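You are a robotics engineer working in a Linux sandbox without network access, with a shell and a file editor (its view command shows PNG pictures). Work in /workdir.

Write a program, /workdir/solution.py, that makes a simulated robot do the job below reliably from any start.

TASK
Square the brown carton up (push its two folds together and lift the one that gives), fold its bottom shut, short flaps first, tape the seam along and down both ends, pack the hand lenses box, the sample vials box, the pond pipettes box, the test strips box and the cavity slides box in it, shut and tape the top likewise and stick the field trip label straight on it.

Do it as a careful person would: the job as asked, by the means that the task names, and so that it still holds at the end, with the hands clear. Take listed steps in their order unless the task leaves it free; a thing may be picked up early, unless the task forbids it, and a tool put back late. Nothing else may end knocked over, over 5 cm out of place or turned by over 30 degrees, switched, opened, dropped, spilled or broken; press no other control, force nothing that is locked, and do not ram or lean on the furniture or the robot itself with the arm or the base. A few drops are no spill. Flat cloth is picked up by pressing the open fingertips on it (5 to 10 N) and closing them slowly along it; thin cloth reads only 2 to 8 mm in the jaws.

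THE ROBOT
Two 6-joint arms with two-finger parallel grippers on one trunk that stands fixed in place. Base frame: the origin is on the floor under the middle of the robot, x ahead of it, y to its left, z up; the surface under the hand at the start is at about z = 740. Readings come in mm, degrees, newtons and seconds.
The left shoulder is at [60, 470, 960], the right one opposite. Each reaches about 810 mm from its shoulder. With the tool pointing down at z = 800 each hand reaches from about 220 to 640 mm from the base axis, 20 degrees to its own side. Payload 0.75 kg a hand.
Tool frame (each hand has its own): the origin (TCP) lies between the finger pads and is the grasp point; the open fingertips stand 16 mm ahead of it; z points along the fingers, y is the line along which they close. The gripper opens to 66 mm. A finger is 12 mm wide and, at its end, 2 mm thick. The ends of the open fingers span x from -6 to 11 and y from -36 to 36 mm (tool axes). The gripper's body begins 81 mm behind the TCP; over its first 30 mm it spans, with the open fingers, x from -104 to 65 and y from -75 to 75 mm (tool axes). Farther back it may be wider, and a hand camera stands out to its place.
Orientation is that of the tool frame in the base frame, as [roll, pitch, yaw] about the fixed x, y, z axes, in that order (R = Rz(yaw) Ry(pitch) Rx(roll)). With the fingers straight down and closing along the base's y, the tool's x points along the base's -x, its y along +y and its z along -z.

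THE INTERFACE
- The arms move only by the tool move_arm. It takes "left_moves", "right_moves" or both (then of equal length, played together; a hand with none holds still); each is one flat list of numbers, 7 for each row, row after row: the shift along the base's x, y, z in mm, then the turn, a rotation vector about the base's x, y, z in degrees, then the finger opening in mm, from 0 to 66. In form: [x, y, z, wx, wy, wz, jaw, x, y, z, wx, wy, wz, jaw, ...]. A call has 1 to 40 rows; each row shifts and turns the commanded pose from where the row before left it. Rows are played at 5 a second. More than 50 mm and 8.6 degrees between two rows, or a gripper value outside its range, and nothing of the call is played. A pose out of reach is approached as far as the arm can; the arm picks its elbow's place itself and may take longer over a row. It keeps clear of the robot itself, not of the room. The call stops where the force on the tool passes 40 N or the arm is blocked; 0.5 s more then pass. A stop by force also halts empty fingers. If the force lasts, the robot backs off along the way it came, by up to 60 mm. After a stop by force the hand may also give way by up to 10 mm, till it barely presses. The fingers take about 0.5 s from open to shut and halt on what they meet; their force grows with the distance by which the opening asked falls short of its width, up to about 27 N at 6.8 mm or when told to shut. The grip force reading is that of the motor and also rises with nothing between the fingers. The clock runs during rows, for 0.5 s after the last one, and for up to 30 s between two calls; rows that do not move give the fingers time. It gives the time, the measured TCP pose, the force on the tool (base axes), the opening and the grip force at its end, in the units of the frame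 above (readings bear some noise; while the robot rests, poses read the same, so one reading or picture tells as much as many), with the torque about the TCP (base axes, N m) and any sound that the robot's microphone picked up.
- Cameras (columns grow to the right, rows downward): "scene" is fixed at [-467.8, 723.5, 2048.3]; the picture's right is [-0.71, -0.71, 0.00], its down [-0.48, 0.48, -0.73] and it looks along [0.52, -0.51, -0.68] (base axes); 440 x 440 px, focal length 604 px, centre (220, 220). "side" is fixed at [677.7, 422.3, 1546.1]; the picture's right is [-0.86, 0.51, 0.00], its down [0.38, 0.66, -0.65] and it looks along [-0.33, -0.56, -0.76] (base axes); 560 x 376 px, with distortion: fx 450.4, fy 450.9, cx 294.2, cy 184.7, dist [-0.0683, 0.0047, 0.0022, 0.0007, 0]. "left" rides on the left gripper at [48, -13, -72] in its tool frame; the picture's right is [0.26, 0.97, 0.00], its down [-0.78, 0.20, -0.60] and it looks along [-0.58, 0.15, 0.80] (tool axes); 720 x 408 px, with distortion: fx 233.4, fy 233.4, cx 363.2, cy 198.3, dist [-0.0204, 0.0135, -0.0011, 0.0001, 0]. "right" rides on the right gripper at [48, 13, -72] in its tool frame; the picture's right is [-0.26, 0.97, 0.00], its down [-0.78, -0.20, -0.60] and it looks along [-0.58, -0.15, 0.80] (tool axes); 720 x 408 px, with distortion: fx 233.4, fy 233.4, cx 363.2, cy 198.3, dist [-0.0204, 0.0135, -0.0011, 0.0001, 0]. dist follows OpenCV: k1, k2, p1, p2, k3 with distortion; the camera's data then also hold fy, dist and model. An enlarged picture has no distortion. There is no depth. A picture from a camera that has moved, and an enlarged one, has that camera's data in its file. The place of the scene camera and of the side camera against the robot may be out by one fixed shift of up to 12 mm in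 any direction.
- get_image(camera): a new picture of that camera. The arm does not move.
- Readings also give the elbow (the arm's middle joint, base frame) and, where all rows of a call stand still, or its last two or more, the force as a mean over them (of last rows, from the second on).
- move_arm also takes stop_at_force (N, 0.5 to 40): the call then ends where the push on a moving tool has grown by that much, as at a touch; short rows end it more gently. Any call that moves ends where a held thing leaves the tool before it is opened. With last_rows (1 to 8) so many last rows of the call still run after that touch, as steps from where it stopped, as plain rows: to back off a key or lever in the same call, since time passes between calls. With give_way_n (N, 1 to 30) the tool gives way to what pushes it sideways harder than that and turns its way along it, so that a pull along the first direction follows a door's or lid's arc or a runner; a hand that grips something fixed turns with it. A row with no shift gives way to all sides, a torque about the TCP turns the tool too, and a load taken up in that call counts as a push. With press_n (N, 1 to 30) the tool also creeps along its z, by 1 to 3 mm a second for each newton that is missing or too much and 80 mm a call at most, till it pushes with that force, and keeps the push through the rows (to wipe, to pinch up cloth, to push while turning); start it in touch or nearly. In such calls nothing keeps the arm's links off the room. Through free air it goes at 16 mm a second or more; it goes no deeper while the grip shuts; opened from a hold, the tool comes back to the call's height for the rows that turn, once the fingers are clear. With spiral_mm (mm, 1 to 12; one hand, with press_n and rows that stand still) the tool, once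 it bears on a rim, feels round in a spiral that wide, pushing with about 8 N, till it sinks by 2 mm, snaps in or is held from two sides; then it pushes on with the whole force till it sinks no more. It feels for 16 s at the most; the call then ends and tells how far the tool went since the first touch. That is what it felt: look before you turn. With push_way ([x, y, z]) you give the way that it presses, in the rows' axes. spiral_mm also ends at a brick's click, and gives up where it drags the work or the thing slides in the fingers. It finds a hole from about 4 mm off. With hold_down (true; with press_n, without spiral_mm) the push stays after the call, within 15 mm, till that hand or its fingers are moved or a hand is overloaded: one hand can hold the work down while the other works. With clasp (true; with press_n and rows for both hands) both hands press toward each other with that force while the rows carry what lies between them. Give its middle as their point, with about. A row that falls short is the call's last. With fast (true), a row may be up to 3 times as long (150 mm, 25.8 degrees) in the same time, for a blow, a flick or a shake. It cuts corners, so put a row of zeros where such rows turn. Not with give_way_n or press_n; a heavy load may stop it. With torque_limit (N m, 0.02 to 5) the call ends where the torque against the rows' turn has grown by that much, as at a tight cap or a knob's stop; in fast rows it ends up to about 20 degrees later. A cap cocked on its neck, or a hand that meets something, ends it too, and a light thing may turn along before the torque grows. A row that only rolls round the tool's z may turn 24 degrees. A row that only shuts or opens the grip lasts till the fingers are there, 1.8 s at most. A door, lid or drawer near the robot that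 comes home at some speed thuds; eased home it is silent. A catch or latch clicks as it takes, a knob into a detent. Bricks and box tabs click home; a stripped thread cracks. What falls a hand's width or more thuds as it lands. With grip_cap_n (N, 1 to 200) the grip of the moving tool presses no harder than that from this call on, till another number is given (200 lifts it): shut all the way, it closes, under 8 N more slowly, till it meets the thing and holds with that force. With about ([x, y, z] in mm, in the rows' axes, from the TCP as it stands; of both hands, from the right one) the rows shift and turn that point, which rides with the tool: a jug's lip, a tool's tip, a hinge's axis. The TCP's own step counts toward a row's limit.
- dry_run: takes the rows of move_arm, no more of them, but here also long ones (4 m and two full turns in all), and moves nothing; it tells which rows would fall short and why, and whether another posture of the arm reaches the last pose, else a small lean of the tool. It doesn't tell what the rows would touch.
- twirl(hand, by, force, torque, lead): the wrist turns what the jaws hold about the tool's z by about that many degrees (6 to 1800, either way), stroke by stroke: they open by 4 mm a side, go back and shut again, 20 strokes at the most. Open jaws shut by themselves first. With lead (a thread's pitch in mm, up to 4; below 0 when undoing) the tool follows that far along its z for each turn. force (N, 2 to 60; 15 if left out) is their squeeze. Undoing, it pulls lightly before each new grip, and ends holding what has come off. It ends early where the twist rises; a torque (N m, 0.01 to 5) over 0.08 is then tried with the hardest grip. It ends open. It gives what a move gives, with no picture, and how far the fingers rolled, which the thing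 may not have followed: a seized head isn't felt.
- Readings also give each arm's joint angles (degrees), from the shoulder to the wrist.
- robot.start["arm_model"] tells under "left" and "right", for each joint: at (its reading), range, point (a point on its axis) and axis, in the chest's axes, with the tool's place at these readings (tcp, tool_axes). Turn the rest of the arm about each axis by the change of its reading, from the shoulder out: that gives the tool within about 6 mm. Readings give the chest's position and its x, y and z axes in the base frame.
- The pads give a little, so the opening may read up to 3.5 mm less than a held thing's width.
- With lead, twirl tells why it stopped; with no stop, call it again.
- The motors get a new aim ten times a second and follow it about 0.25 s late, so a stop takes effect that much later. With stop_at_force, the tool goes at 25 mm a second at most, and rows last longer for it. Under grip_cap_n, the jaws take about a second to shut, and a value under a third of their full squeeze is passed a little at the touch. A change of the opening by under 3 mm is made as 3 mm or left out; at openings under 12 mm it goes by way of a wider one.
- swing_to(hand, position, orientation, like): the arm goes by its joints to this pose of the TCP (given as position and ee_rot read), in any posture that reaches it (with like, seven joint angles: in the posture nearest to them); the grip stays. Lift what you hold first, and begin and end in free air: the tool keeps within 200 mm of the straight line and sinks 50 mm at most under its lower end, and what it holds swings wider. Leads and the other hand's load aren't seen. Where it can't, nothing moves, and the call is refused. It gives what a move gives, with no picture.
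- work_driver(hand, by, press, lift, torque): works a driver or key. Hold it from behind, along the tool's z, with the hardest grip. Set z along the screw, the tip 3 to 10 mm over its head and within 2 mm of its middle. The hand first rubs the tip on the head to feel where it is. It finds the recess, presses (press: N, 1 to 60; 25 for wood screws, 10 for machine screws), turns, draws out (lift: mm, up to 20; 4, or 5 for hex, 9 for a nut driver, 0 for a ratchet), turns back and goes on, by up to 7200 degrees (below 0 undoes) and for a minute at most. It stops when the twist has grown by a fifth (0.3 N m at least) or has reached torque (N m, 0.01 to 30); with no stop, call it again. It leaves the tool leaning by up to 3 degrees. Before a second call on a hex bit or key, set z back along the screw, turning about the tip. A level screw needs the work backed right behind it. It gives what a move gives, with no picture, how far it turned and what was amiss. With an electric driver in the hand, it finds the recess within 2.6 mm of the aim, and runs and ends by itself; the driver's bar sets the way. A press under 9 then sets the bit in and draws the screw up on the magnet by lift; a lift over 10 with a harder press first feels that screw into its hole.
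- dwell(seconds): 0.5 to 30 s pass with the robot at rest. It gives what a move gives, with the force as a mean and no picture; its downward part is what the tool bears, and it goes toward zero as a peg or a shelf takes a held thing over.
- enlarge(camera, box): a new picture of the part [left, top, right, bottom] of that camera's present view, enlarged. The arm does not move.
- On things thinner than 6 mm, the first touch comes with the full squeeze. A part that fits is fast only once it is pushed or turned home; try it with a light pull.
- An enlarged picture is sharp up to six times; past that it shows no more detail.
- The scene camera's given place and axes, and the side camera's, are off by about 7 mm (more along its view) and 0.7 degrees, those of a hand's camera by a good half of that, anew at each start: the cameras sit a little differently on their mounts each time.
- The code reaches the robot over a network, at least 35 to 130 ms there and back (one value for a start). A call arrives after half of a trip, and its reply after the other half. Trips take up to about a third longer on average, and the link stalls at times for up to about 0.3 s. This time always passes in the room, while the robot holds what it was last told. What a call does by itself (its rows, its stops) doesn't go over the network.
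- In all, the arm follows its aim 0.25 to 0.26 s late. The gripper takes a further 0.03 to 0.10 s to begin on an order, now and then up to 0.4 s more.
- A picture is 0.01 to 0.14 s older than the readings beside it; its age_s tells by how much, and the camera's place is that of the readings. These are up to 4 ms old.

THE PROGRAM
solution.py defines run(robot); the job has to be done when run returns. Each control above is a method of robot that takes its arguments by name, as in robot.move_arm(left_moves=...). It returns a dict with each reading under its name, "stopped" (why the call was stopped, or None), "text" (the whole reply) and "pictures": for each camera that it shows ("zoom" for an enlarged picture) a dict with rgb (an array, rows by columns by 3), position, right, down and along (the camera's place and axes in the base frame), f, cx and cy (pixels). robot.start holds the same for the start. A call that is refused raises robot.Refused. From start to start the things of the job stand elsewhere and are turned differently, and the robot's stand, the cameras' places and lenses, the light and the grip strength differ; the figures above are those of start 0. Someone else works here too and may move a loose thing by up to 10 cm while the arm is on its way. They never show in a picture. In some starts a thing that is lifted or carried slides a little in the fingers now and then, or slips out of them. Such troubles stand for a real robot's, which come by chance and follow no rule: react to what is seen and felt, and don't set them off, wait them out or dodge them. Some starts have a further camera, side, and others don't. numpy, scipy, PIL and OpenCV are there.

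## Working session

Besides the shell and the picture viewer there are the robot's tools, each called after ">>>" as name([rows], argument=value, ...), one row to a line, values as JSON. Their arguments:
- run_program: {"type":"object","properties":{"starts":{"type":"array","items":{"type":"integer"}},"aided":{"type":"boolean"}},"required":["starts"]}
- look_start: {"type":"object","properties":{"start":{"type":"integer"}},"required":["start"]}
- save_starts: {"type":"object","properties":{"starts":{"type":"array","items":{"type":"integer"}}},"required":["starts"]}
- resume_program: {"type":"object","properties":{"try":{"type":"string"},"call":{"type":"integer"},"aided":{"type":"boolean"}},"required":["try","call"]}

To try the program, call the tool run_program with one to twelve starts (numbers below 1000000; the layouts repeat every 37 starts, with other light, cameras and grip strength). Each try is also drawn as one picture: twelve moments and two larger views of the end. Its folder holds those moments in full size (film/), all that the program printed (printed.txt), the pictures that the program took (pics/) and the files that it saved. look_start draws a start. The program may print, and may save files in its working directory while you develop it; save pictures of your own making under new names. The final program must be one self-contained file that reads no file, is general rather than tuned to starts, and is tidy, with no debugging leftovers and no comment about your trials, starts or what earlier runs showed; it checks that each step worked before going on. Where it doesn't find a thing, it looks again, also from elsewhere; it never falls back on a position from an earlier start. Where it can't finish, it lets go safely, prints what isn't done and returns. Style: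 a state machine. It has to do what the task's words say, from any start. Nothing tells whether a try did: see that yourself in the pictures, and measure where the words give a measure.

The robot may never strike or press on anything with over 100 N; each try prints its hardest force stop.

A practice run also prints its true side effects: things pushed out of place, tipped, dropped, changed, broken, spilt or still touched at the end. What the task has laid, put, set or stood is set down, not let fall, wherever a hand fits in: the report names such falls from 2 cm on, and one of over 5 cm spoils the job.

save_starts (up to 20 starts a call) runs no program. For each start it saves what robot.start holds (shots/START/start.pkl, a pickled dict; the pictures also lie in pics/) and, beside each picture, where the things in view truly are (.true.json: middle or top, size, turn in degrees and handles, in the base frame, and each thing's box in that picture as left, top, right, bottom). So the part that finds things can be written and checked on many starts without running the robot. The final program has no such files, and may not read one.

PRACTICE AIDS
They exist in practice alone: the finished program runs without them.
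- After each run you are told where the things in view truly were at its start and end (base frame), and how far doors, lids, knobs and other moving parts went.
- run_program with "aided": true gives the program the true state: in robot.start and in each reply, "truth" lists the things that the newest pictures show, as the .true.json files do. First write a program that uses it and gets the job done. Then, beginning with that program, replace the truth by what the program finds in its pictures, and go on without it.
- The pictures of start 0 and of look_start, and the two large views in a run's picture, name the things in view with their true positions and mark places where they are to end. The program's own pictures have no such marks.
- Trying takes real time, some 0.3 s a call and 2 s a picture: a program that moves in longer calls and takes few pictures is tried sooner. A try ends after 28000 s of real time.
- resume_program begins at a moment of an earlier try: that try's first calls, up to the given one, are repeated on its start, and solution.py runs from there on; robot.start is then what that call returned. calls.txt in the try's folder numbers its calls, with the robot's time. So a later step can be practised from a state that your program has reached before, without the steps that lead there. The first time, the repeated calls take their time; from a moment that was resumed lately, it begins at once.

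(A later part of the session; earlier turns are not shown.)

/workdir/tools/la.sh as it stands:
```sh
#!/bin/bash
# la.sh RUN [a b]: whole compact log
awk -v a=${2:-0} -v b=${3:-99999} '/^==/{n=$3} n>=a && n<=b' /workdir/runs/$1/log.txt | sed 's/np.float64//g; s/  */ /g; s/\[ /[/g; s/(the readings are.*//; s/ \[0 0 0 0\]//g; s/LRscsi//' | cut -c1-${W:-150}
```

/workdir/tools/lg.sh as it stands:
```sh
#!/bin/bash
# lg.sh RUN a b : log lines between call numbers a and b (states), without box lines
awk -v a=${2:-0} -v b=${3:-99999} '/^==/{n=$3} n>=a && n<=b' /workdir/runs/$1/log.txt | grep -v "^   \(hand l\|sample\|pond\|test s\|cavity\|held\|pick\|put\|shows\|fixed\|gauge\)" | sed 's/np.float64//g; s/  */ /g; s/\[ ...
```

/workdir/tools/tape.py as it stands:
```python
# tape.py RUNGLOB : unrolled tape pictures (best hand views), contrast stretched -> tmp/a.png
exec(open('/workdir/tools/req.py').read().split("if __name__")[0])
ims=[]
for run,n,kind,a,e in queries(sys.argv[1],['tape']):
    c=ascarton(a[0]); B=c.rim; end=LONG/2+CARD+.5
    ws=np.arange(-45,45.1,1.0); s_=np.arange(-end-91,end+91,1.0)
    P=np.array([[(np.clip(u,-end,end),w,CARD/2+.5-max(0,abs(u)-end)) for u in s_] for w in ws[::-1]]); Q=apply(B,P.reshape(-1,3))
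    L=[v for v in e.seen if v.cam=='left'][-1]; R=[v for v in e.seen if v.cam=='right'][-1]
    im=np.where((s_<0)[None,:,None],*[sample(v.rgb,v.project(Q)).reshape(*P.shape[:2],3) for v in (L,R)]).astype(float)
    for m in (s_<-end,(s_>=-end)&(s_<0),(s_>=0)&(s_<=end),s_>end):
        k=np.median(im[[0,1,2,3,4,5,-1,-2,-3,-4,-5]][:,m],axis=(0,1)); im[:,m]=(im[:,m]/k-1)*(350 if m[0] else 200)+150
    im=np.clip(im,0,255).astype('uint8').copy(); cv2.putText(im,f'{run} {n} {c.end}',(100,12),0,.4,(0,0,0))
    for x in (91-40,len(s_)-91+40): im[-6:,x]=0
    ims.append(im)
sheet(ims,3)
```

>>> run_program(starts=[106,107,108,110,75,78], aided=true)

```text
start 106: the program ran to its end; ended at 1135 s after 807 calls; force stops 0; side effects: none; picture: runs/141_start106/film.png
truly, at the start (base frame, mm): brown carton middle [376.0, -95.0, 743.0], turned -59.0 degrees; hand lenses box middle [438.0, 313.0, 756.0], turned 64.0 degrees; brown carton inside top [342.0, -115.0, 815.0], turned -59.0 degrees; sample vials box middle [420.0, 135.0, 757.0], turned -168.0 degrees; pond pipettes box middle [271.0, 125.0, 754.0], turned -38.0 degrees; test strips box middle [357.0, 277.0, 753.0], turned -86.0 degrees; cavity slides box middle [561.0, 144.0, 751.0], turned 52.0 degrees; field trip label middle [566.0, -59.0, 815.0], turned -87.0 degrees; brown carton left bottom flap middle [292.0, -104.0, 750.0], turned to 0.0 degrees (shut 90.0, open 0.0); brown carton front bottom flap middle [306.0, -136.0, 743.0], turned to 0.0 degrees (shut 90.0, open 0.0); brown carton left wall middle [358.0, -64.0, 750.0], turned to 2.0 degrees (shut 90.0, open 0.0); brown carton back bottom flap middle [377.0, -256.0, 752.0], turned to 0.0 degrees (shut 90.0, open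 0.0); brown carton back wall middle [447.0, -215.0, 752.0], turned to 178.0 degrees (shut 90.0, open 0.0); brown carton left top flap middle [425.0, -25.0, 750.0], turned to 0.0 degrees (shut 90.0, open 0.0); brown carton right bottom flap middle [398.0, -285.0, 746.0], turned to -0.0 degrees (shut 90.0, open 0.0); brown carton front top flap middle [446.0, -53.0, 743.0], turned to 0.0 degrees (shut 90.0, open 0.0)
truly, at the end (base frame, mm): brown carton middle [435.0, -141.0, 789.0], turned -92.0 degrees; hand lenses box middle [360.0, -103.0, 765.0], turned 178.0 degrees; brown carton inside top [363.0, -139.0, 749.0], turned -92.0 degrees; sample vials box middle [357.0, -171.0, 765.0], turned 178.0 degrees; pond pipettes box middle [360.0, -141.0, 795.0], turned -1.0 degrees; test strips box middle [344.0, -86.0, 794.0], turned 179.0 degrees; cavity slides box middle [339.0, -191.0, 794.0], turned 177.0 degrees; field trip label middle [394.0, -141.0, 837.0], turned -1.0 degrees; brown carton right top flap middle [360.0, -214.0, 831.0], turned to 90.0 degrees (shut 90.0, open 0.0); brown carton back top flap middle [327.0, -145.0, 834.0], turned to 90.2 degrees (shut 90.0, open 0.0); brown carton right wall middle [360.0, -249.0, 789.0], turned to 87.3 degrees (shut 90.0, open 0.0); brown carton back wall middle [291.0, -144.0, 789.0], turned to 92.7 degrees (shut 90.0, open 0.0); brown carton front top flap middle [399.0, -140.0, 834.0], turned to 90.3 degrees (shut 90.0, open 0.0); brown carton left top flap middle [367.0, -71.0, 831.0], turned to 90.0 degrees (shut 90.0, open 0.0); brown carton right bottom flap middle [360.0, -214.0, 747.0], turned to 89.7 degrees (shut 90.0, open 0.0); brown carton back bottom flap middle [327.0, -145.0, 743.0], turned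 to 90.0 degrees (shut 90.0, open 0.0)
truly, parts that move: brown carton left bottom flap turns from 90 (shut) to 0 (open) degrees: 0 at the start, -0.4 to 107.2 on the way, 89.7 at the end; brown carton front bottom flap turns from 90 (shut) to 0 (open) degrees: 0 at the start, -3 to 90.4 on the way, 90 at the end; brown carton left wall turns from 90 (shut) to 0 (open) degrees: 2 at the start, 2 to 135 on the way, 87.3 at the end; brown carton back bottom flap turns from 90 (shut) to 0 (open) degrees: 0 at the start, -9.5 to 90.2 on the way, 90 at the end; brown carton back wall turns from 90 (shut) to 0 (open) degrees: 178 at the start, 45 to 178 on the way, 92.7 at the end; brown carton left top flap turns from 90 (shut) to 0 (open) degrees: 0 at the start, -59.9 to 109.2 on the way, 90 at the end; brown carton right bottom flap turns from 90 (shut) to 0 (open) degrees: -0 at the start, -0 to 109.3 on the way, 89.7 at the end; brown carton front top flap turns from 90 (shut) to 0 (open) degrees: 0 at the start, -97.8 to 90.3 on the way, 90.3 at the end
The job is done.

start 107: the program ran to its end; ended at 1257 s after 860 calls; force stops 0; side effects: none; picture: runs/141_start107/film.png
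truly, at the start (base frame, mm): brown carton middle [395.0, -158.0, 743.0], turned -77.0 degrees; hand lenses box middle [290.0, 63.0, 756.0], turned 178.0 degrees; brown carton inside top [356.0, -167.0, 815.0], turned -77.0 degrees; sample vials box middle [530.0, 49.0, 757.0], turned -171.0 degrees; pond pipettes box middle [323.0, 217.0, 754.0], turned -66.0 degrees; test strips box middle [223.0, 159.0, 753.0], turned 71.0 degrees; cavity slides box middle [428.0, 19.0, 752.0], turned -70.0 degrees; field trip label middle [602.0, -99.0, 815.0], turned -92.0 degrees; brown carton left wall middle [387.0, -124.0, 750.0], turned to 2.0 degrees (shut 90.0, open 0.0); brown carton left bottom flap middle [311.0, -141.0, 750.0], turned to 0.0 degrees (shut 90.0, open 0.0); brown carton front bottom flap middle [315.0, -176.0, 743.0], turned to 0.0 degrees (shut 90.0, open 0.0); brown carton back wall middle [425.0, -295.0, 752.0], turned to 178.0 degrees (shut 90.0, open 0.0); brown carton back bottom flap middle [346.0, -312.0, 752.0], turned to 0.0 degrees (shut 90.0, open 0.0); brown carton left top flap middle [463.0, -107.0, 750.0], turned to 0.0 degrees (shut 90.0, open 0.0); brown carton front top flap middle [474.0, -140.0, 743.0], turned to 0.0 degrees (shut 90.0, open 0.0); brown carton back top flap middle [505.0, -277.0, 752.0], turned to 0.0 degrees (shut 90.0, open 0.0)
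truly, at the end (base frame, mm): brown carton middle [433.0, -147.0, 789.0], turned -91.0 degrees; hand lenses box middle [362.0, -109.0, 765.0], turned -180.0 degrees; brown carton inside top [361.0, -146.0, 749.0], turned -91.0 degrees; sample vials box middle [362.0, -180.0, 765.0], turned 180.0 degrees; pond pipettes box middle [358.0, -146.0, 796.0], turned 178.0 degrees; test strips box middle [348.0, -93.0, 794.0], turned 179.0 degrees; cavity slides box middle [342.0, -202.0, 794.0], turned 180.0 degrees; field trip label middle [391.0, -148.0, 837.0], turned -1.0 degrees; red tape gun middle [432.0, -557.0, 769.0], turned 4.0 degrees; brown carton right top flap middle [359.0, -220.0, 831.0], turned to 89.8 degrees (shut 90.0, open 0.0); brown carton right wall middle [360.0, -256.0, 789.0], turned to 87.9 degrees (shut 90.0, open 0.0); brown carton back top flap middle [325.0, -151.0, 834.0], turned to 90.1 degrees (shut 90.0, open 0.0); brown carton front top flap middle [397.0, -147.0, 835.0], turned to 89.9 degrees (shut 90.0, open 0.0); brown carton right bottom flap middle [359.0, -220.0, 747.0], turned to 89.7 degrees (shut 90.0, open 0.0)
truly, parts that move: brown carton left wall turns from 90 (shut) to 0 (open) degrees: 2 at the start, 2 to 135 on the way, 87.9 at the end; brown carton left bottom flap turns from 90 (shut) to 0 (open) degrees: 0 at the start, -0.2 to 103.4 on the way, 89.7 at the end; brown carton front bottom flap turns from 90 (shut) to 0 (open) degrees: 0 at the start, -3.8 to 90.3 on the way, 90 at the end; brown carton back wall turns from 90 (shut) to 0 (open) degrees: 178 at the start, 45 to 178 on the way, 92.1 at the end; brown carton back bottom flap turns from 90 (shut) to 0 (open) degrees: 0 at the start, -7.1 to 90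 on the way, 90 at the end; brown carton left top flap turns from 90 (shut) to 0 (open) degrees: 0 at the start, -53.3 to 109.2 on the way, 89.8 at the end; brown carton front top flap turns from 90 (shut) to 0 (open) degrees: 0 at the start, -92.1 to 90 on the way, 89.9 at the end; brown carton back top flap turns from 90 (shut) to 0 (open) degrees: 0 at the start, -60.2 to 90.3 on the way, 90.1 at the end
The job is done.

start 108: the program ran to its end; ended at 1232 s after 893 calls; force stops 0; side effects: none; picture: runs/141_start108/film.png
truly, at the start (base frame, mm): brown carton middle [362.0, -84.0, 743.0], turned -85.0 degrees; hand lenses box middle [250.0, 130.0, 756.0], turned -85.0 degrees; brown carton inside top [323.0, -87.0, 815.0], turned -85.0 degrees; sample vials box middle [524.0, 131.0, 757.0], turned 85.0 degrees; pond pipettes box middle [385.0, 229.0, 754.0], turned 100.0 degrees; test strips box middle [478.0, 266.0, 753.0], turned -41.0 degrees; cavity slides box middle [228.0, 288.0, 751.0], turned -52.0 degrees; field trip label middle [563.0, -42.0, 815.0], turned -81.0 degrees; brown carton left wall middle [359.0, -49.0, 750.0], turned to 2.0 degrees (shut 90.0, open 0.0); brown carton left bottom flap middle [282.0, -55.0, 750.0], turned to 0.0 degrees (shut 90.0, open 0.0); brown carton front bottom flap middle [281.0, -90.0, 743.0], turned to 0.0 degrees (shut 90.0, open 0.0); brown carton left top flap middle [437.0, -42.0, 750.0], turned to 0.0 degrees (shut 90.0, open 0.0); brown carton front top flap middle [443.0, -77.0, 743.0], turned to 0.0 degrees (shut 90.0, open 0.0); brown carton back wall middle [374.0, -223.0, 752.0], turned to 178.0 degrees (shut 90.0, open 0.0); brown carton back bottom flap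 middle [293.0, -230.0, 752.0], turned to 0.0 degrees (shut 90.0, open 0.0); brown carton back top flap middle [455.0, -216.0, 752.0], turned to 0.0 degrees (shut 90.0, open 0.0)
truly, at the end (base frame, mm): brown carton middle [436.0, -145.0, 789.0], turned -91.0 degrees; hand lenses box middle [364.0, -110.0, 764.0], turned 180.0 degrees; brown carton inside top [364.0, -144.0, 749.0], turned -91.0 degrees; sample vials box middle [364.0, -181.0, 765.0], turned 180.0 degrees; test strips box middle [346.0, -96.0, 794.0], turned 180.0 degrees; cavity slides box middle [346.0, -203.0, 794.0], turned 180.0 degrees; field trip label middle [397.0, -148.0, 836.0], turned -1.0 degrees; red tape gun middle [393.0, -541.0, 769.0], turned 11.0 degrees; brown carton right top flap middle [362.0, -219.0, 831.0], turned to 89.9 degrees (shut 90.0, open 0.0); brown carton right wall middle [363.0, -255.0, 789.0], turned to 87.2 degrees (shut 90.0, open 0.0); brown carton back top flap middle [328.0, -151.0, 834.0], turned to 90.1 degrees (shut 90.0, open 0.0); brown carton front top flap middle [400.0, -145.0, 834.0], turned to 90.2 degrees (shut 90.0, open 0.0)
truly, parts that move: brown carton left wall turns from 90 (shut) to 0 (open) degrees: 2 at the start, 2 to 135 on the way, 87.2 at the end; brown carton left bottom flap turns from 90 (shut) to 0 (open) degrees: 0 at the start, 0 to 103.9 on the way, 89.7 at the end; brown carton front bottom flap turns from 90 (shut) to 0 (open) degrees: 0 at the start, -4.3 to 90.4 on the way, 90 at the end; brown carton left top flap turns from 90 (shut) to 0 (open) degrees: 0 at the start, -58.1 to 108.5 on the way, 89.9 at the end; brown carton front top flap turns from 90 (shut) to 0 (open) degrees: 0 at the start, -96.5 to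 90.3 on the way, 90.2 at the end; brown carton back wall turns from 90 (shut) to 0 (open) degrees: 178 at the start, 45 to 178 on the way, 92.8 at the end; brown carton back bottom flap turns from 90 (shut) to 0 (open) degrees: 0 at the start, -7.3 to 90.3 on the way, 90 at the end; brown carton back top flap turns from 90 (shut) to 0 (open) degrees: 0 at the start, -73 to 90.3 on the way, 90.1 at the end
pack_boxes: a move fell short: stopped in row 5 (left hand): the held thing left the tool; the commanded pose is now the measured one
pack_boxes: a move fell short: stopped in row 6 (left hand): the held thing left the tool; the commanded pose is now the measured one
pack_boxes: a move fell short: stopped in row 6 (left hand): the held thing left the tool; the commanded pose is now the measured one
The job is done.

start 110: the program ran to its end; ended at 1231 s after 865 calls; force stops 0; side effects: none; picture: runs/141_start110/film.png
truly, at the start (base frame, mm): brown carton middle [337.0, -189.0, 743.0], turned -75.0 degrees; hand lenses box middle [448.0, 163.0, 756.0], turned 74.0 degrees; brown carton inside top [299.0, -200.0, 815.0], turned -75.0 degrees; sample vials box middle [313.0, 28.0, 757.0], turned -90.0 degrees; pond pipettes box middle [364.0, 176.0, 754.0], turned -98.0 degrees; test strips box middle [269.0, 188.0, 753.0], turned 28.0 degrees; cavity slides box middle [566.0, 118.0, 751.0], turned 159.0 degrees; field trip label middle [564.0, -102.0, 815.0], turned -73.0 degrees; brown carton back top flap middle [453.0, -303.0, 752.0], turned to 0.0 degrees (shut 90.0, open 0.0); brown carton back wall middle [374.0, -324.0, 752.0], turned to 178.0 degrees (shut 90.0, open 0.0); brown carton front top flap middle [416.0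, -168.0, 743.0], turned to 0.0 degrees (shut 90.0, open 0.0); brown carton left top flap middle [403.0, -135.0, 750.0], turned to 0.0 degrees (shut 90.0, open 0.0); brown carton right wall middle [384.0, -358.0, 746.0], turned to 2.0 degrees (shut 90.0, open 0.0); brown carton left wall middle [328.0, -155.0, 750.0], turned to 2.0 degrees (shut 90.0, open 0.0); brown carton back bottom flap middle [296.0, -346.0, 752.0], turned to 0.0 degrees (shut 90.0, open 0.0); brown carton right bottom flap middle [309.0, -379.0, 746.0], turned to -0.0 degrees (shut 90.0, open 0.0)
truly, at the end (base frame, mm): brown carton middle [417.0, -148.0, 789.0], turned -93.0 degrees; hand lenses box middle [351.0, -106.0, 765.0], turned 176.0 degrees; brown carton inside top [345.0, -144.0, 749.0], turned -93.0 degrees; sample vials box middle [344.0, -175.0, 765.0], turned 177.0 degrees; pond pipettes box middle [345.0, -143.0, 795.0], turned 175.0 degrees; test strips box middle [331.0, -93.0, 794.0], turned 9.0 degrees; cavity slides box middle [326.0, -196.0, 794.0], turned 7.0 degrees; field trip label middle [378.0, -147.0, 837.0], turned -3.0 degrees; red tape gun middle [376.0, -613.0, 769.0], turned -6.0 degrees; brown carton right top flap middle [340.0, -218.0, 831.0], turned to 89.8 degrees (shut 90.0, open 0.0); brown carton right wall middle [340.0, -253.0, 789.0], turned to 88.0 degrees (shut 90.0, open 0.0); brown carton back top flap middle [309.0, -147.0, 834.0], turned to 90.1 degrees (shut 90.0, open 0.0); brown carton front top flap middle [381.0, -146.0, 834.0], turned to 90.1 degrees (shut 90.0, open 0.0); brown carton right bottom flap middle [340.0, -218.0, 747.0], turned to 89.7 degrees (shut 90.0, open 0.0); carton leaflet middle [681.0, -552.0, 873.0], turned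 -87.0 degrees
truly, parts that move: brown carton back top flap turns from 90 (shut) to 0 (open) degrees: 0 at the start, -56.7 to 90.3 on the way, 90.1 at the end; brown carton back wall turns from 90 (shut) to 0 (open) degrees: 178 at the start, 45 to 178 on the way, 92 at the end; brown carton front top flap turns from 90 (shut) to 0 (open) degrees: 0 at the start, -94.4 to 90.1 on the way, 90.1 at the end; brown carton left top flap turns from 90 (shut) to 0 (open) degrees: 0 at the start, -55.2 to 109 on the way, 89.8 at the end; brown carton right wall turns from 90 (shut) to 0 (open) degrees: 2 at the start, 2 to 135 on the way, 88 at the end; brown carton left wall turns from 90 (shut) to 0 (open) degrees: 2 at the start, 2 to 135 on the way, 88 at the end; brown carton back bottom flap turns from 90 (shut) to 0 (open) degrees: 0 at the start, -9.5 to 90.3 on the way, 90 at the end; brown carton right bottom flap turns from 90 (shut) to 0 (open) degrees: -0 at the start, -0 to 109.8 on the way, 89.7 at the end
The job is done.

start 75: the program ran to its end; ended at 1190 s after 837 calls; force stops 0; side effects: none; picture: runs/141_start75/film.png
truly, at the start (base frame, mm): brown carton middle [360.0, -58.0, 743.0], turned -65.0 degrees; hand lenses box middle [466.0, 359.0, 756.0], turned -63.0 degrees; brown carton inside top [324.0, -74.0, 815.0], turned -65.0 degrees; sample vials box middle [312.0, 255.0, 757.0], turned -9.0 degrees; pond pipettes box middle [403.0, 153.0, 754.0], turned 16.0 degrees; test strips box middle [482.0, 235.0, 753.0], turned -13.0 degrees; cavity slides box middle [661.0, 203.0, 751.0], turned -179.0 degrees; field trip label middle [651.0, 80.0, 815.0], turned -100.0 degrees; brown carton left wall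 middle [345.0, -26.0, 750.0], turned to 2.0 degrees (shut 90.0, open 0.0); brown carton left bottom flap middle [275.0, -58.0, 750.0], turned to 0.0 degrees (shut 90.0, open 0.0); brown carton front bottom flap middle [286.0, -92.0, 743.0], turned to 0.0 degrees (shut 90.0, open 0.0); brown carton left top flap middle [415.0, 6.0, 750.0], turned to 0.0 degrees (shut 90.0, open 0.0); brown carton front top flap middle [434.0, -24.0, 743.0], turned to 0.0 degrees (shut 90.0, open 0.0); brown carton back wall middle [418.0, -185.0, 752.0], turned to 178.0 degrees (shut 90.0, open 0.0); brown carton back bottom flap middle [344.0, -219.0, 752.0], turned to 0.0 degrees (shut 90.0, open 0.0); brown carton back top flap middle [492.0, -151.0, 752.0], turned to 0.0 degrees (shut 90.0, open 0.0)
truly, at the end (base frame, mm): brown carton middle [433.0, -144.0, 789.0], turned -92.0 degrees; hand lenses box middle [368.0, -99.0, 765.0], turned 177.0 degrees; brown carton inside top [361.0, -142.0, 749.0], turned -92.0 degrees; sample vials box middle [364.0, -173.0, 765.0], turned -2.0 degrees; pond pipettes box middle [364.0, -140.0, 792.0], turned 178.0 degrees; test strips box middle [352.0, -91.0, 794.0], turned 177.0 degrees; cavity slides box middle [347.0, -187.0, 794.0], turned 177.0 degrees; field trip label middle [393.0, -145.0, 837.0], turned 177.0 degrees; red tape gun middle [427.0, -422.0, 769.0], turned 9.0 degrees; brown carton right top flap middle [357.0, -215.0, 831.0], turned to 89.8 degrees (shut 90.0, open 0.0); brown carton right wall middle [357.0, -251.0, 789.0], turned to 87.6 degrees (shut 90.0, open 0.0); brown carton back top flap middle [325.0, -146.0, 834.0], turned to 90.2 degrees (shut 90.0, open 0.0); brown carton front top flap middle [397.0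, -143.0, 835.0], turned to 90.0 degrees (shut 90.0, open 0.0); brown carton right bottom flap middle [357.0, -215.0, 747.0], turned to 89.7 degrees (shut 90.0, open 0.0)
truly, parts that move: brown carton left wall turns from 90 (shut) to 0 (open) degrees: 2 at the start, 2 to 135 on the way, 87.6 at the end; brown carton left bottom flap turns from 90 (shut) to 0 (open) degrees: 0 at the start, 0 to 106.1 on the way, 89.7 at the end; brown carton front bottom flap turns from 90 (shut) to 0 (open) degrees: 0 at the start, -3.4 to 90.4 on the way, 90 at the end; brown carton left top flap turns from 90 (shut) to 0 (open) degrees: 0 at the start, -61.7 to 109.1 on the way, 89.8 at the end; brown carton front top flap turns from 90 (shut) to 0 (open) degrees: 0 at the start, -96.9 to 90 on the way, 90 at the end; brown carton back wall turns from 90 (shut) to 0 (open) degrees: 178 at the start, 45 to 178 on the way, 92.4 at the end; brown carton back bottom flap turns from 90 (shut) to 0 (open) degrees: 0 at the start, -7.3 to 90.1 on the way, 90 at the end; brown carton back top flap turns from 90 (shut) to 0 (open) degrees: 0 at the start, -59.5 to 90.3 on the way, 90.2 at the end
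The job is done.

start 78: the program ran to its end; ended at 1423 s after 995 calls; force stops 0; side effects: none; picture: runs/141_start78/film.png
truly, at the start (base frame, mm): brown carton middle [386.0, -145.0, 743.0], turned -72.0 degrees; hand lenses box middle [314.0, 55.0, 756.0], turned 19.0 degrees; brown carton inside top [348.0, -158.0, 815.0], turned -72.0 degrees; sample vials box middle [539.0, 153.0, 757.0], turned 14.0 degrees; pond pipettes box middle [361.0, 177.0, 754.0], turned 9.0 degrees; test strips box middle [380.0, 288.0, 753.0], turned 52.0 degrees; cavity slides box middle [492.0, 39.0, 751.0], turned -151.0 degrees; field trip label middle [596.0, -66.0, 815.0], turned -79.0 degrees; brown carton left wall middle [375.0, -112.0, 750.0], turned to 2.0 degrees (shut 90.0, open 0.0); brown carton left bottom flap middle [301.0, -136.0, 750.0], turned to 0.0 degrees (shut 90.0, open 0.0); brown carton front bottom flap middle [308.0, -170.0, 743.0], turned to 0.0 degrees (shut 90.0, open 0.0); brown carton left top flap middle [449.0, -88.0, 750.0], turned to 0.0 degrees (shut 90.0, open 0.0); brown carton front top flap middle [463.0, -121.0, 743.0], turned to 0.0 degrees (shut 90.0, open 0.0); brown carton back wall middle [429.0, -279.0, 752.0], turned to 178.0 degrees (shut 90.0, open 0.0); brown carton back bottom flap middle [351.0, -304.0, 752.0], turned to 0.0 degrees (shut 90.0, open 0.0); brown carton back top flap middle [506.0, -254.0, 752.0], turned to 0.0 degrees (shut 90.0, open 0.0)
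truly, at the end (base frame, mm): brown carton middle [441.0, -150.0, 789.0], turned -96.0 degrees; hand lenses box middle [372.0, -103.0, 765.0], turned 174.0 degrees; brown carton inside top [370.0, -142.0, 749.0], turned -96.0 degrees; sample vials box middle [364.0, -170.0, 765.0], turned 175.0 degrees; pond pipettes box middle [363.0, -135.0, 794.0], turned 174.0 degrees; test strips box middle [356.0, -87.0, 794.0], turned 174.0 degrees; cavity slides box middle [347.0, -181.0, 794.0], turned -6.0 degrees; field trip label middle [401.0, -147.0, 837.0], turned -6.0 degrees; red tape gun middle [396.0, -569.0, 769.0], turned -3.0 degrees; brown carton right top flap middle [361.0, -215.0, 831.0], turned to 89.8 degrees (shut 90.0, open 0.0); brown carton right wall middle [358.0, -251.0, 789.0], turned to 88.1 degrees (shut 90.0, open 0.0); brown carton back top flap middle [334.0, -143.0, 835.0], turned to 90.1 degrees (shut 90.0, open 0.0); brown carton front top flap middle [406.0, -146.0, 835.0], turned to 90.1 degrees (shut 90.0, open 0.0)
truly, parts that move: brown carton left wall turns from 90 (shut) to 0 (open) degrees: 2 at the start, 2 to 135 on the way, 88.1 at the end; brown carton left bottom flap turns from 90 (shut) to 0 (open) degrees: 0 at the start, 0 to 105.4 on the way, 89.7 at the end; brown carton front bottom flap turns from 90 (shut) to 0 (open) degrees: 0 at the start, -0.3 to 90.4 on the way, 90 at the end; brown carton left top flap turns from 90 (shut) to 0 (open) degrees: 0 at the start, -59.8 to 109 on the way, 89.7 at the end; brown carton front top flap turns from 90 (shut) to 0 (open) degrees: 0 at the start, -99 to 90.4 on the way, 90.1 at the end; brown carton back wall turns from 90 (shut) to 0 (open) degrees: 178 at the start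, 45 to 178 on the way, 91.9 at the end; brown carton back bottom flap turns from 90 (shut) to 0 (open) degrees: 0 at the start, -8.9 to 90.3 on the way, 90 at the end; brown carton back top flap turns from 90 (shut) to 0 (open) degrees: 0 at the start, -64.4 to 90.3 on the way, 90.1 at the end
check_tape: there is no tape on the left wall
check_flaps: the flaps do not lie flat
check_flaps: the flaps do not lie flat
The job is done.
```

```bash
cd /workdir; python3 tools/tape.py '141_start*'; grep -n "==\|!!" runs/141_start78/log.txt | cut -c1-120 | awk '{printf "%s | ", $0} END {print ""}' | sed 's/[0-9]*:== //g' | cut -c1-3000; grep -h "!!" runs/141_start108/log.txt
```

```text
survey 0 t0 | clear_site 38 t0 | drag_carton 97 t140 | open_carton 123 t0 | stand_bottom_up 147 t0 | brace_carton 165 t0 | fold_short_flaps 180 t0 | fold_near_flap 205 t0 | fold_far_flap 218 t0 | check_flaps 232 t331 | fetch_gun 236 t0 | tape_left_wall 258 t0 | tape_seam 288 t0 | tape_right_wall 296 t408 | put_gun_back 317 t440 | check_tape 326 t0 | turn_upright 336 t0 | splay_flaps 357 t0 | pack_boxes 383 t0 | pack_boxes 427 t0 | pack_boxes 471 t0 | pack_boxes 516 t0 | pack_boxes 559 t0 | pack_boxes 605 t0 | fold_short_flaps 606 t863 | fold_near_flap 631 t0 | fold_far_flap 644 t0 | check_flaps 658 t953 | fetch_gun 662 t0 | tape_left_wall 684 t0 | tape_seam 711 t0 | tape_right_wall 719 t1028 | put_gun_back 740 t1060 | check_tape 749 t0 | 284:!! TROUBLE check_tape 759 there is no tape on the left wall | take_stock 760 t0 | hold_flaps 775 t1115 | check_flaps 780 t1124 | 294:!! TROUBLE check_flaps 783 the flaps do not lie flat | take_stock 784 t0 | hold_flaps 800 t1151 | check_flaps 805 t1160 | 304:!! TROUBLE check_flaps 808 the flaps do not lie flat | take_stock 809 t0 | hold_flaps 825 t1187 | check_flaps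 830 t1196 | fetch_gun 833 t0 | tape_left_wall 855 t0 | tape_seam 881 t0 | tape_right_wall 889 t1268 | put_gun_back 910 t1301 | check_tape 919 t0 | fetch_label 929 t0 | lay_label 951 t0 | press_label 967 t0 | check_label 989 t1419 | tidy_up 995 t0 | 
!! TROUBLE pack_boxes 409 a move fell short: stopped in row 5 (left hand): the held thing left the tool; the commanded pose is now the measured one
!! TROUBLE pack_boxes 578 a move fell short: stopped in row 6 (left hand): the held thing left the tool; the commanded pose is now the measured one
!! TROUBLE pack_boxes 606 a move fell short: stopped in row 6 (left hand): the held thing left the tool; the commanded pose is now the measured one
```

View /workdir/tmp/a.png

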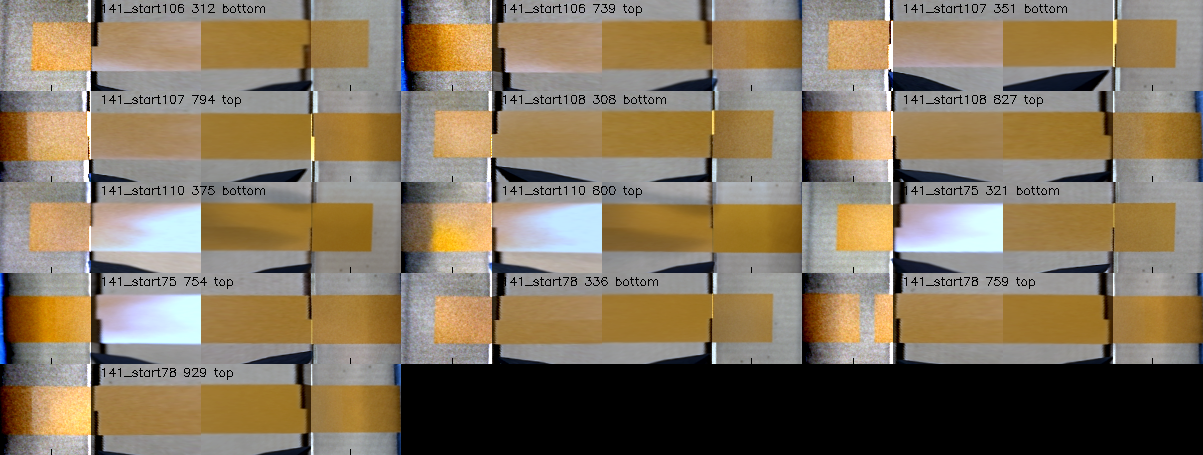

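```bash
cd /workdir; tools/lg.sh 141_start78 658 833 | cut -c1-200
```

```text
== check_flaps 658 t953
 C #662 LRscsi 289 0.81 d0.8 up [358. -143.6 -93.2 88.3] [91 90 94 90] | err [0.4 3. 0.1 0.1] [89 89 90 90] 
 proud 1.27
== fetch_gun 662 t0
 red tape gun #667 LRscsi 289 0.93 d0.9 [384.8 -571.7 769. -3.4] | err [1.8 -0.9 0. 0.6] 
 hang #679 LRscsi 341 0.69 d0.8 [18.7 -0.4 1.6 7.9 1.4] | true [18.4 -0.4] roller err [-1.4 -1.3 0.6]
 hang #684 LRscsi 345 0.69 d0.7 [18.9 -0.3 2.2 8.2 1.5] | true [19.3 -0.5] roller err [-3.1 -0.4 1.8]
== tape_left_wall 684 t0
 miss [-1. 0.9 -2.4] [0. 0. 0.] 0 -143 -20
 hang #689 Rscsi 337 0.68 d0.7 [18.9 -0.8 1.1 7.9 2. ]
 C #693 LRscsi 330 0.90 d0.9 up [356.8 -146.3 -93.2 89.2] [90 90 90 90] | err [-0.8 0.4 0.1 1. ] [90 89 90 90] 
 miss [-2.3 -1.7 0.1] [-0.7 0.6 -1.7] 0 -131 -46
 miss [-0.3 -0.2 -0.2] [-2.3 -0.6 -1.6] 0 -131 -46
 miss [-3.8 -4. 0.9] [-2.5 -0.8 -1.8] 0 -121 -46
697 t993 r p[354.3 -20.8 1029.5] e[-9.6 7.8 -5.3] F[-3. -2. -6.] w23.1 heard=rip
 miss [-4. 0.7 1.4] [-2.5 -3.6 -1.2] 1 -121 -46
 miss [-4. -0.2 -0.5] [-2.5 -3.1 -0.2] 1 -121 -46
 miss [-4. -1.8 6.9] [-2.5 -3.2 -0.5] 1 -121 -26
700 t998 r p[354.1 -41.7 1069.3] e[-7. 8.2 -10.8] F[5. 15. -3.] w23.1 heard=snap, rip
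 miss [-4.1 -0.8 1.4] [-2.5 -4.5 4.3] 1 -121 -6
 miss [2.4 4.6 -2.2] [-2.5 -5.1 5.3] 1 -106 23
 miss [0.8 1.7 -1.4] [-0.8 -1.9 3.7] 0 -91 22
 miss [1.3 1.7 -1.6] [-0.2 -0.7 2.7] 0 -91 22
704 t1006 r p[352.4 -85.6 1092.1] e[1.2 1.4 5.4] F[-3. -3. 6.] w21.8 heard=rip
 miss [3. -2.8 -3.2] [0.7 0.5 1.6] 0 -90 14
 hang #707 Rscsi 380 0.75 d0.6 [19.4 0. 1. 9.9 2.1]
 C #711 LRscsi 292 0.81 d0.8 up [356.5 -145.8 -93.1 89.2] [90 90 90 90] | err [-1. 0.9 0.2 1. ] [90 90 90 90] 
 roller -92.98 1.73 15.23
== tape_seam 711 t0
713 t1014 r p[343.9 -144.7 1086.1] e[-1.3 3.2 5.7] F[4. 7. 7.] w21.8 heard=rip
 miss [0.7 4.4 -1.8] [2.8 -1.5 1.6] 0 -65 14
714 t1016 r p[344.2 -208.7 1072.8] e[-0.6 1.3 5.4] F[3. 4. 7.] w21.8 heard=rip
 miss [-2.5 -0.6 -1.4] [3.3 1.6 1.6] 0 -40 14
715 t1019 r p[340.3 -272.5 1053. ] e[-0.3 2.4 5. ] F[6. 4. 3.] w22.4 heard=rip, rip
 miss [-1.1 0.7 -1.1] [1.5 1.2 1.6] 0 -10 14
716 t1021 r p[337.2 -331.2 1028.9] e[-0.3 2.6 3.2] F[5. 3. 3.] w22.8 heard=rip
 miss [-0.1 0.8 -0.4] [0.7 1.6 1.6] 0 20 14
717 t1024 r p[335.9 -389.7 994.6] e[1.4 0.4 -0.1] F[0. 2. 5.] w22.8 heard=rip
 miss [-0.6 1. 1.2] [0.7 2.2 1.6] 0 48 14
718 t1026 r p[333.2 -440.1 955. ] e[0. -0.3 -1.4] F[-4. 5. 1.] w22.8 heard=rip, rip
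 miss [-0.9 -0.2 1.2] [0.3 2.9 1.6] 0 74 14
== tape_right_wall 719 t1028
 hang #724 LRscsi 535 0.88 d0.5 [19. 6. 0. 8.8 2.7] | true [18.5 6.1] roller err [-1.1 1. -1.5]
 C #728 LRscsi 307 0.62 d1.0 up [356. -147.4 -93.6 87.6] [90 90 90 90] | err [-1.5 -0.1 -0.3 -0.6] [90 90 90 90] 
730 t1040 r p[327.6 -469.7 935.9] e[-0.7 1.5 -0.8] F[-4. 5. 3.] w22.8 heard=rip
 miss [1.3 0.3 0.6] [-0.3 2.8 1.6] 0 97 14
 miss [-0.4 -3.2 0. ] [0.6 3.1 1.6] 0 130 10
 miss [0.8 0.1 0.4] [0.3 0.8 1.6] 0 130 10
 miss [0. 0.1 -1.8] [0.9 0.9 1.9] 0 129 -15
734 t1048 l p[362.8 -25.3 806.1] e[12.5 10.2 -6.4] F[-6. 13. 4.] w0.0 r p[326.2 -494.1 899.7] e[1.7 -10.8 -4.8] F[-0. -11. 1.] w23.1 heard=rip
 miss [-3.7 -3.8 3.2] [0.9 1. 0.6] 0 121 -29
735 t1050 l p[363. -25.4 806.1] e[12.7 10.1 -6.4] F[-5. 13. 4.] w0.0 r p[324.6 -477.8 912.2] e[1.5 -10.2 -2.9] F[3. -12. -9.] w23.1 heard=snap, rip
 miss [-3.5 -2.5 -1.1] [0.9 -1.7 2.8] 0 121 -51
 miss [-2.4 0.1 -0.9] [0.9 -3.4 2.1] 0 121 -52
737 t1055 l p[364.3 -25.1 806. ] e[9.2 6.9 -5.2] F[-2. 5. 4.] w0.0 r p[329.4 -387.6 998.4] e[0.4 -9.8 -3.4] F[0. -8. -6.] w23.1 heard=snap
 miss [-4.5 -3.9 -4.3] [0.9 -3.3 1.4] 0 121 -54
 miss [-6. -5.4 -6.2] [0.9 -6. -1.6] 0 123 -54
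== put_gun_back 740 t1060
 red tape gun #749 LRscsi 299 0.62 d0.9 [387.5 -573.4 769. -3. ] | err [1.6 -0.5 0. 0. ] 
== check_tape 749 t0
 C #759 scsiLRscsi 755 0.76 d0.4 up [362.4 -149.4 -94.7 88.6] [90 90 90 90] | err [0.6 -2.2 0.7 0.4] [90 90 90 90] 
 tape 78 78 76 74 73 72 71 71 71 71 72 72 72 71 71 71 71 71 72 16 3 15 64 63 65
!! TROUBLE check_tape 759 there is no tape on the left wall
 PEEK 760 Bt=90 Bw=92 Ft=90 Lb=90 Lt=90 Lw=88 Rt=90 Rw=88 hand[-43. -2.6 -69. ]t0 samp[24.3 -4.3 -69. ]t6 pond[-10.6 -7.5 -40. ]t0 test[-57.9 -19.6 -40. ]t0 cavi[37.3 -19
== take_stock 760 t0
 C #767 Lscsi 203 0.81 d1.2 up [363. -146.5 -93.9 90.8] [91 81 91 90] | err [1.3 0.4 1.5 2.6] [90 90 91 90] 
 C #773 LRscsi 379 0.86 d0.8 up [362.6 -146.2 -95.9 89. ] [84 84 83 82] | err [0.9 1. -0.5 0.8] [90 90 90 90] 
== hold_flaps 775 t1115
 C #779 Lscsi 195 0.84 d1.1 up [364.2 -147.1 -95.8 89.2] [84 84 83 82] | err [2.6 -0. -0.5 1. ] [90 90 90 90] 
== check_flaps 780 t1124
 C #783 Lscsi 212 0.79 d1.2 up [364.1 -147. -94.9 89.8] [73 82 75 25] | err [2.4 0.4 0.5 1.6] [90 90 90 90] 
 proud 33.84
!! TROUBLE check_flaps 783 the flaps do not lie flat
 PEEK 784 Bt=90 Bw=92 Fb=90 Ft=90 Lt=90 Lw=88 Rt=90 Rw=88 hand[-40.4 -4.3 -69. ]t0 samp[27.8 -5.6 -69. ]t6 pond[-8. -9.1 -40. ]t0 test[-54.3 -21.3 -40. ]t0 cavi[40.9 -20.
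== take_stock 784 t0
 C #792 Lscsi 210 0.80 d1.2 up [363.7 -146.7 -93.6 91.1] [85 80 82 64] | err [1.8 0.5 1.9 2.9] [90 90 82 90] 
 C #798 LRscsi 379 0.86 d0.8 up [362.7 -146.5 -95.8 88.6] [83 84 83 83] | err [0.7 0.9 -0.5 0.4] [90 90 90 90] 
== hold_flaps 800 t1151
 C #804 Lscsi 197 0.85 d1.2 up [364.3 -147.5 -95.8 89.5] [83 84 83 83] | err [2.4 -0. -0.4 1.3] [90 90 90 90] 
== check_flaps 805 t1160
 C #808 Lscsi 166 0.84 d1.3 up [364.2 -147.3 -95.4 89.3] [79 84 89 90] | err [2.4 0.1 0. 1.1] [90 90 90 90] 
 proud 33.65
!! TROUBLE check_flaps 808 the flaps do not lie flat
 PEEK 809 Bt=90 Bw=92 Fb=90 Ft=90 Lt=90 Lw=88 Rt=90 Rw=88 hand[-40.6 -4.7 -69. ]t0 samp[27.6 -5.5 -69. ]t6 pond[-8.2 -9.2 -40. ]t0 test[-54.4 -21.8 -40. ]t0 cavi[40.8 -20
== take_stock 809 t0
 C #817 Lscsi 195 0.82 d1.3 up [363.6 -147. -94.3 90.5] [85 81 89 90] | err [1.6 0.2 1.2 2.3] [90 90 89 90] 
 C #823 LRscsi 375 0.84 d0.8 up [362.7 -146.5 -95.8 88.8] [83 84 83 81] | err [0.7 0.9 -0.5 0.6] [90 90 90 90] 
== hold_flaps 825 t1187
 C #829 Lscsi 199 0.87 d1.1 up [364.2 -147.3 -95.8 89.1] [83 84 83 81] | err [2.3 0.1 -0.4 0.9] [90 90 90 90] 
== check_flaps 830 t1196
 C #833 Lscsi 148 0.75 d1.2 up [365.9 -148.3 -95.7 89.7] [83 86 85 90] | err [3.3 -0.4 -0.1 1.5] [90 90 90 90] 
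 proud 0.61
== fetch_gun 833 t0
 red tape gun #838 LRscsi 293 0.94 d0.9 [387.3 -573.5 769. -3.2] | err [1.4 -0.7 0. -0.2] 
 hang #850 LRscsi 340 0.69 d0.8 [19.5 -0.4 1.5 10.4 0.9] | true [19.3 -0.4] roller err [-1.3 -1.3 0.1]
 hang #855 LRscsi 338 0.68 d0.7 [19.5 -0.4 1.9 10.7 1. ] | true [19.9 -0.5] roller err [-3.1 -0.6 1.1]
```

```bash
cd /workdir; tools/la.sh 141_start108 380 680 | cut -c1-170 | grep -v "^ C\|shows\|PEEK"
```

```text
== pack_boxes 399 t0
 relay 5 5
 sample vials #404 Lscsi 119 0.94 d0.8 [529.8 135.3 757. 85.2] | err [1.7 0.9 0. -0.2] 
 pick sample vials [-0.1 0.9 -1.9]
409 t577 l p[529.4 131.4 827.6] e[0.1 1.1 -8.9] F[7. -5. 1.] w19.5 stopped in row 5 (left hand): the held thing left the tool; the commanded pose is n
!! TROUBLE pack_boxes 409 a move fell short: stopped in row 5 (left hand): the held thing left the tool; the commanded pose is now the measured one
== take_stock 410 t0
 sample vials #429 Lscsi 151 0.93 d0.8 [526.5 136.1 757. 86.3] | err [0.4 0.7 0. -0.1] 
 pond pipette #432 Lscsi 152 0.93 d0.9 [388.8 231.7 754. 100.7] | err [0.3 0.2 0. 0.4] 
 test strips #435 Lscsi 72 0.91 d1.0 [481.1 269.1 753. -40.5] | err [-0.2 -0. 0. 0.1] 
 cavity slide #437 scsi 37 0.97 d1.5 [230.9 291.5 751. -51.7] | err [-0.2 2. 0. -0. ] 
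== splay_flaps 437 t0
== pack_boxes 437 t0
 relay 5 5
 sample vials #441 Lscsi 118 0.95 d0.8 [527.5 136.4 757. 86.1] | err [1.4 1.1 0. -0.2] 
 pick sample vials [0.2 1.3 -1.3]
 held #448 L 71 0.91 d1.8 [-2. -1.7 3. 0. 0. 0. ] | true [-2.8 -2.3 3.8] 1
 put sample vials [-1.2 0.9 -1.7]
 sample vials #456 Lscsi 97 0.79 d0.9 [256.2 74.8 757. -96.8] | err [-0.3 1.1 -1. -1.1] tilt 1
 sample vials #461 Rscsi 116 0.86 d0.9 [256.5 76.5 757. -95.9] | err [-0. 2.8 -1. -0.3] tilt 1
 pick sample vials [-1.5 1.5 0.1]
 held #471 R 75 0.96 d1.4 [1.1 -0.2 -1.4 0. 0. 0. ] | true [1.5 2.1 -1.2] 1
 put sample vials [0.8 -0.7 0.4]
== pack_boxes 481 t0
 relay 2.5 7
 pond pipette #486 Lscsi 136 0.92 d0.8 [389.7 231.4 754. 100.3] | err [1.2 -0. 0. -0. ] 
 pick pond pipettes [-1.1 0.7 -1.5]
 held #492 L 80 1.00 d1.2 [-0. -1.3 2.5 0. 0. 0. ] | true [-0.9 -3. 2.7] 1
 put pond pipettes [-2.3 1.3 -1.5]
 pond pipette #499 Lscsi 107 0.91 d0.8 [266.4 74.8 754. -121.1] | err [0.9 1. -1. -0.4] tilt 1
 pond pipette #504 Rscsi 90 0.87 d0.9 [265.8 75.3 754. -120.5] | err [0.3 1.6 -1. 0.1] tilt 1
 pick pond pipettes [0.8 -0.6 0.8]
 held #514 R 58 0.72 d2.6 [-2.2 0.2 3.9 0. 0. 0. ] | true [-2. 1.3 4.7] 1
 put pond pipettes [-0. 1.1 -1.3]
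== pack_boxes 524 t0
 relay 5 4
 test strips #529 Lscsi 93 0.95 d0.8 [481.3 269.3 753. -40.7] | err [-0. 0.3 0. -0.1] 
 pick test strips [-1.5 -0.5 -1.8]
 held #535 L 68 1.00 d2.0 [3.8 -1.8 2.9 0. 0. 0. ] | true [3.2 -3.3 4.4] 1
 put test strips [-0.3 1.2 -0.6]
 test strips #543 Lscsi 85 0.96 d0.9 [268.4 70.7 753. -120.7] | err [-0.1 -0. -1. -0. ] tilt 1
 test strips #548 Rscsi 92 0.87 d0.8 [268.6 73.4 753. -120.3] | err [0.1 2.6 -1. 0.3] tilt 1
 pick test strips [0.5 -0.5 -1.5]
 held #558 R 57 0.84 d1.8 [-3.5 0.2 5.4 0. 0. 0. ] | true [-2.1 1.6 7.9] 1
 put test strips [-0.4 -0.6 -1.1]
== pack_boxes 568 t0
 relay 2.5 11
 cavity slide #573 Lscsi 55 0.98 d0.9 [230.8 289.1 751. -51.5] | err [-0.3 -0.4 0. 0.2] 
 pick cavity slides [-0.6 2.1 -0.9]
578 t796 l p[237.5 280.2 820.5] e[-1.1 1. 0.7] F[-1. -0. 1.] w0.0 stopped in row 6 (left hand): the held thing left the tool; the commanded pose is no
!! TROUBLE pack_boxes 578 a move fell short: stopped in row 6 (left hand): the held thing left the tool; the commanded pose is now the measured one
== take_stock 579 t0
 cavity slide #597 scsi 36 0.95 d1.5 [232.2 290.9 751. -49.5] | err [-0.9 2.4 0. 0.2] 
== splay_flaps 597 t0
== pack_boxes 597 t0
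 relay 0 12
 cavity slide #601 Lscsi 58 0.97 d0.9 [232.2 288.5 751. -49.5] | err [-0.9 -0. 0. 0.2] 
 pick cavity slides [-0. -0.8 -1.2]
606 t829 l p[239.7 278. 819.6] e[-0.7 -1. -0.2] F[0. -0. -0.] w7.0 stopped in row 6 (left hand): the held thing left the tool; the commanded pose is n
!! TROUBLE pack_boxes 606 a move fell short: stopped in row 6 (left hand): the held thing left the tool; the commanded pose is now the measured one
== take_stock 607 t0
 cavity slide #625 scsi 39 0.97 d1.5 [231. 287.9 751. -52.1] | err [-0.2 2.4 0. 0.6] 
== splay_flaps 625 t0
== pack_boxes 625 t0
 relay 0 12
 cavity slide #629 Lscsi 59 0.97 d0.9 [230.9 285.9 751. -52. ] | err [-0.2 0.4 0. 0.6] 
 pick cavity slides [-0.6 -0.3 0.3]
 held #636 L 32 1.00 d2.4 [1.2 1.2 -0.8 0. 0. 0. ] | true [2.6 1.8 0.9] 1
 put cavity slides [-0.8 1.7 -0.4]
 cavity slide #644 Lscsi 90 0.93 d0.8 [267.6 83.2 751. 84.7] | err [1.2 -0.6 -1. 0.3] tilt 1
 cavity slide #649 Rscsi 96 0.87 d0.8 [267.2 85.9 751. 85. ] | err [0.8 2.2 -1. 0.6] tilt 1
 pick cavity slides [-1.3 -1.3 -1.2]
 held #660 R 33 0.80 d1.9 [1.6 0.5 2.9 0. 0. 0. ] | true [2.4 1.6 6. ] 0
 put cavity slides [-1.2 -1.6 -1.4]
== pack_boxes 669 t0
== fold_short_flaps 670 t913
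 tip [-1.5 34.2 -35.4]
```

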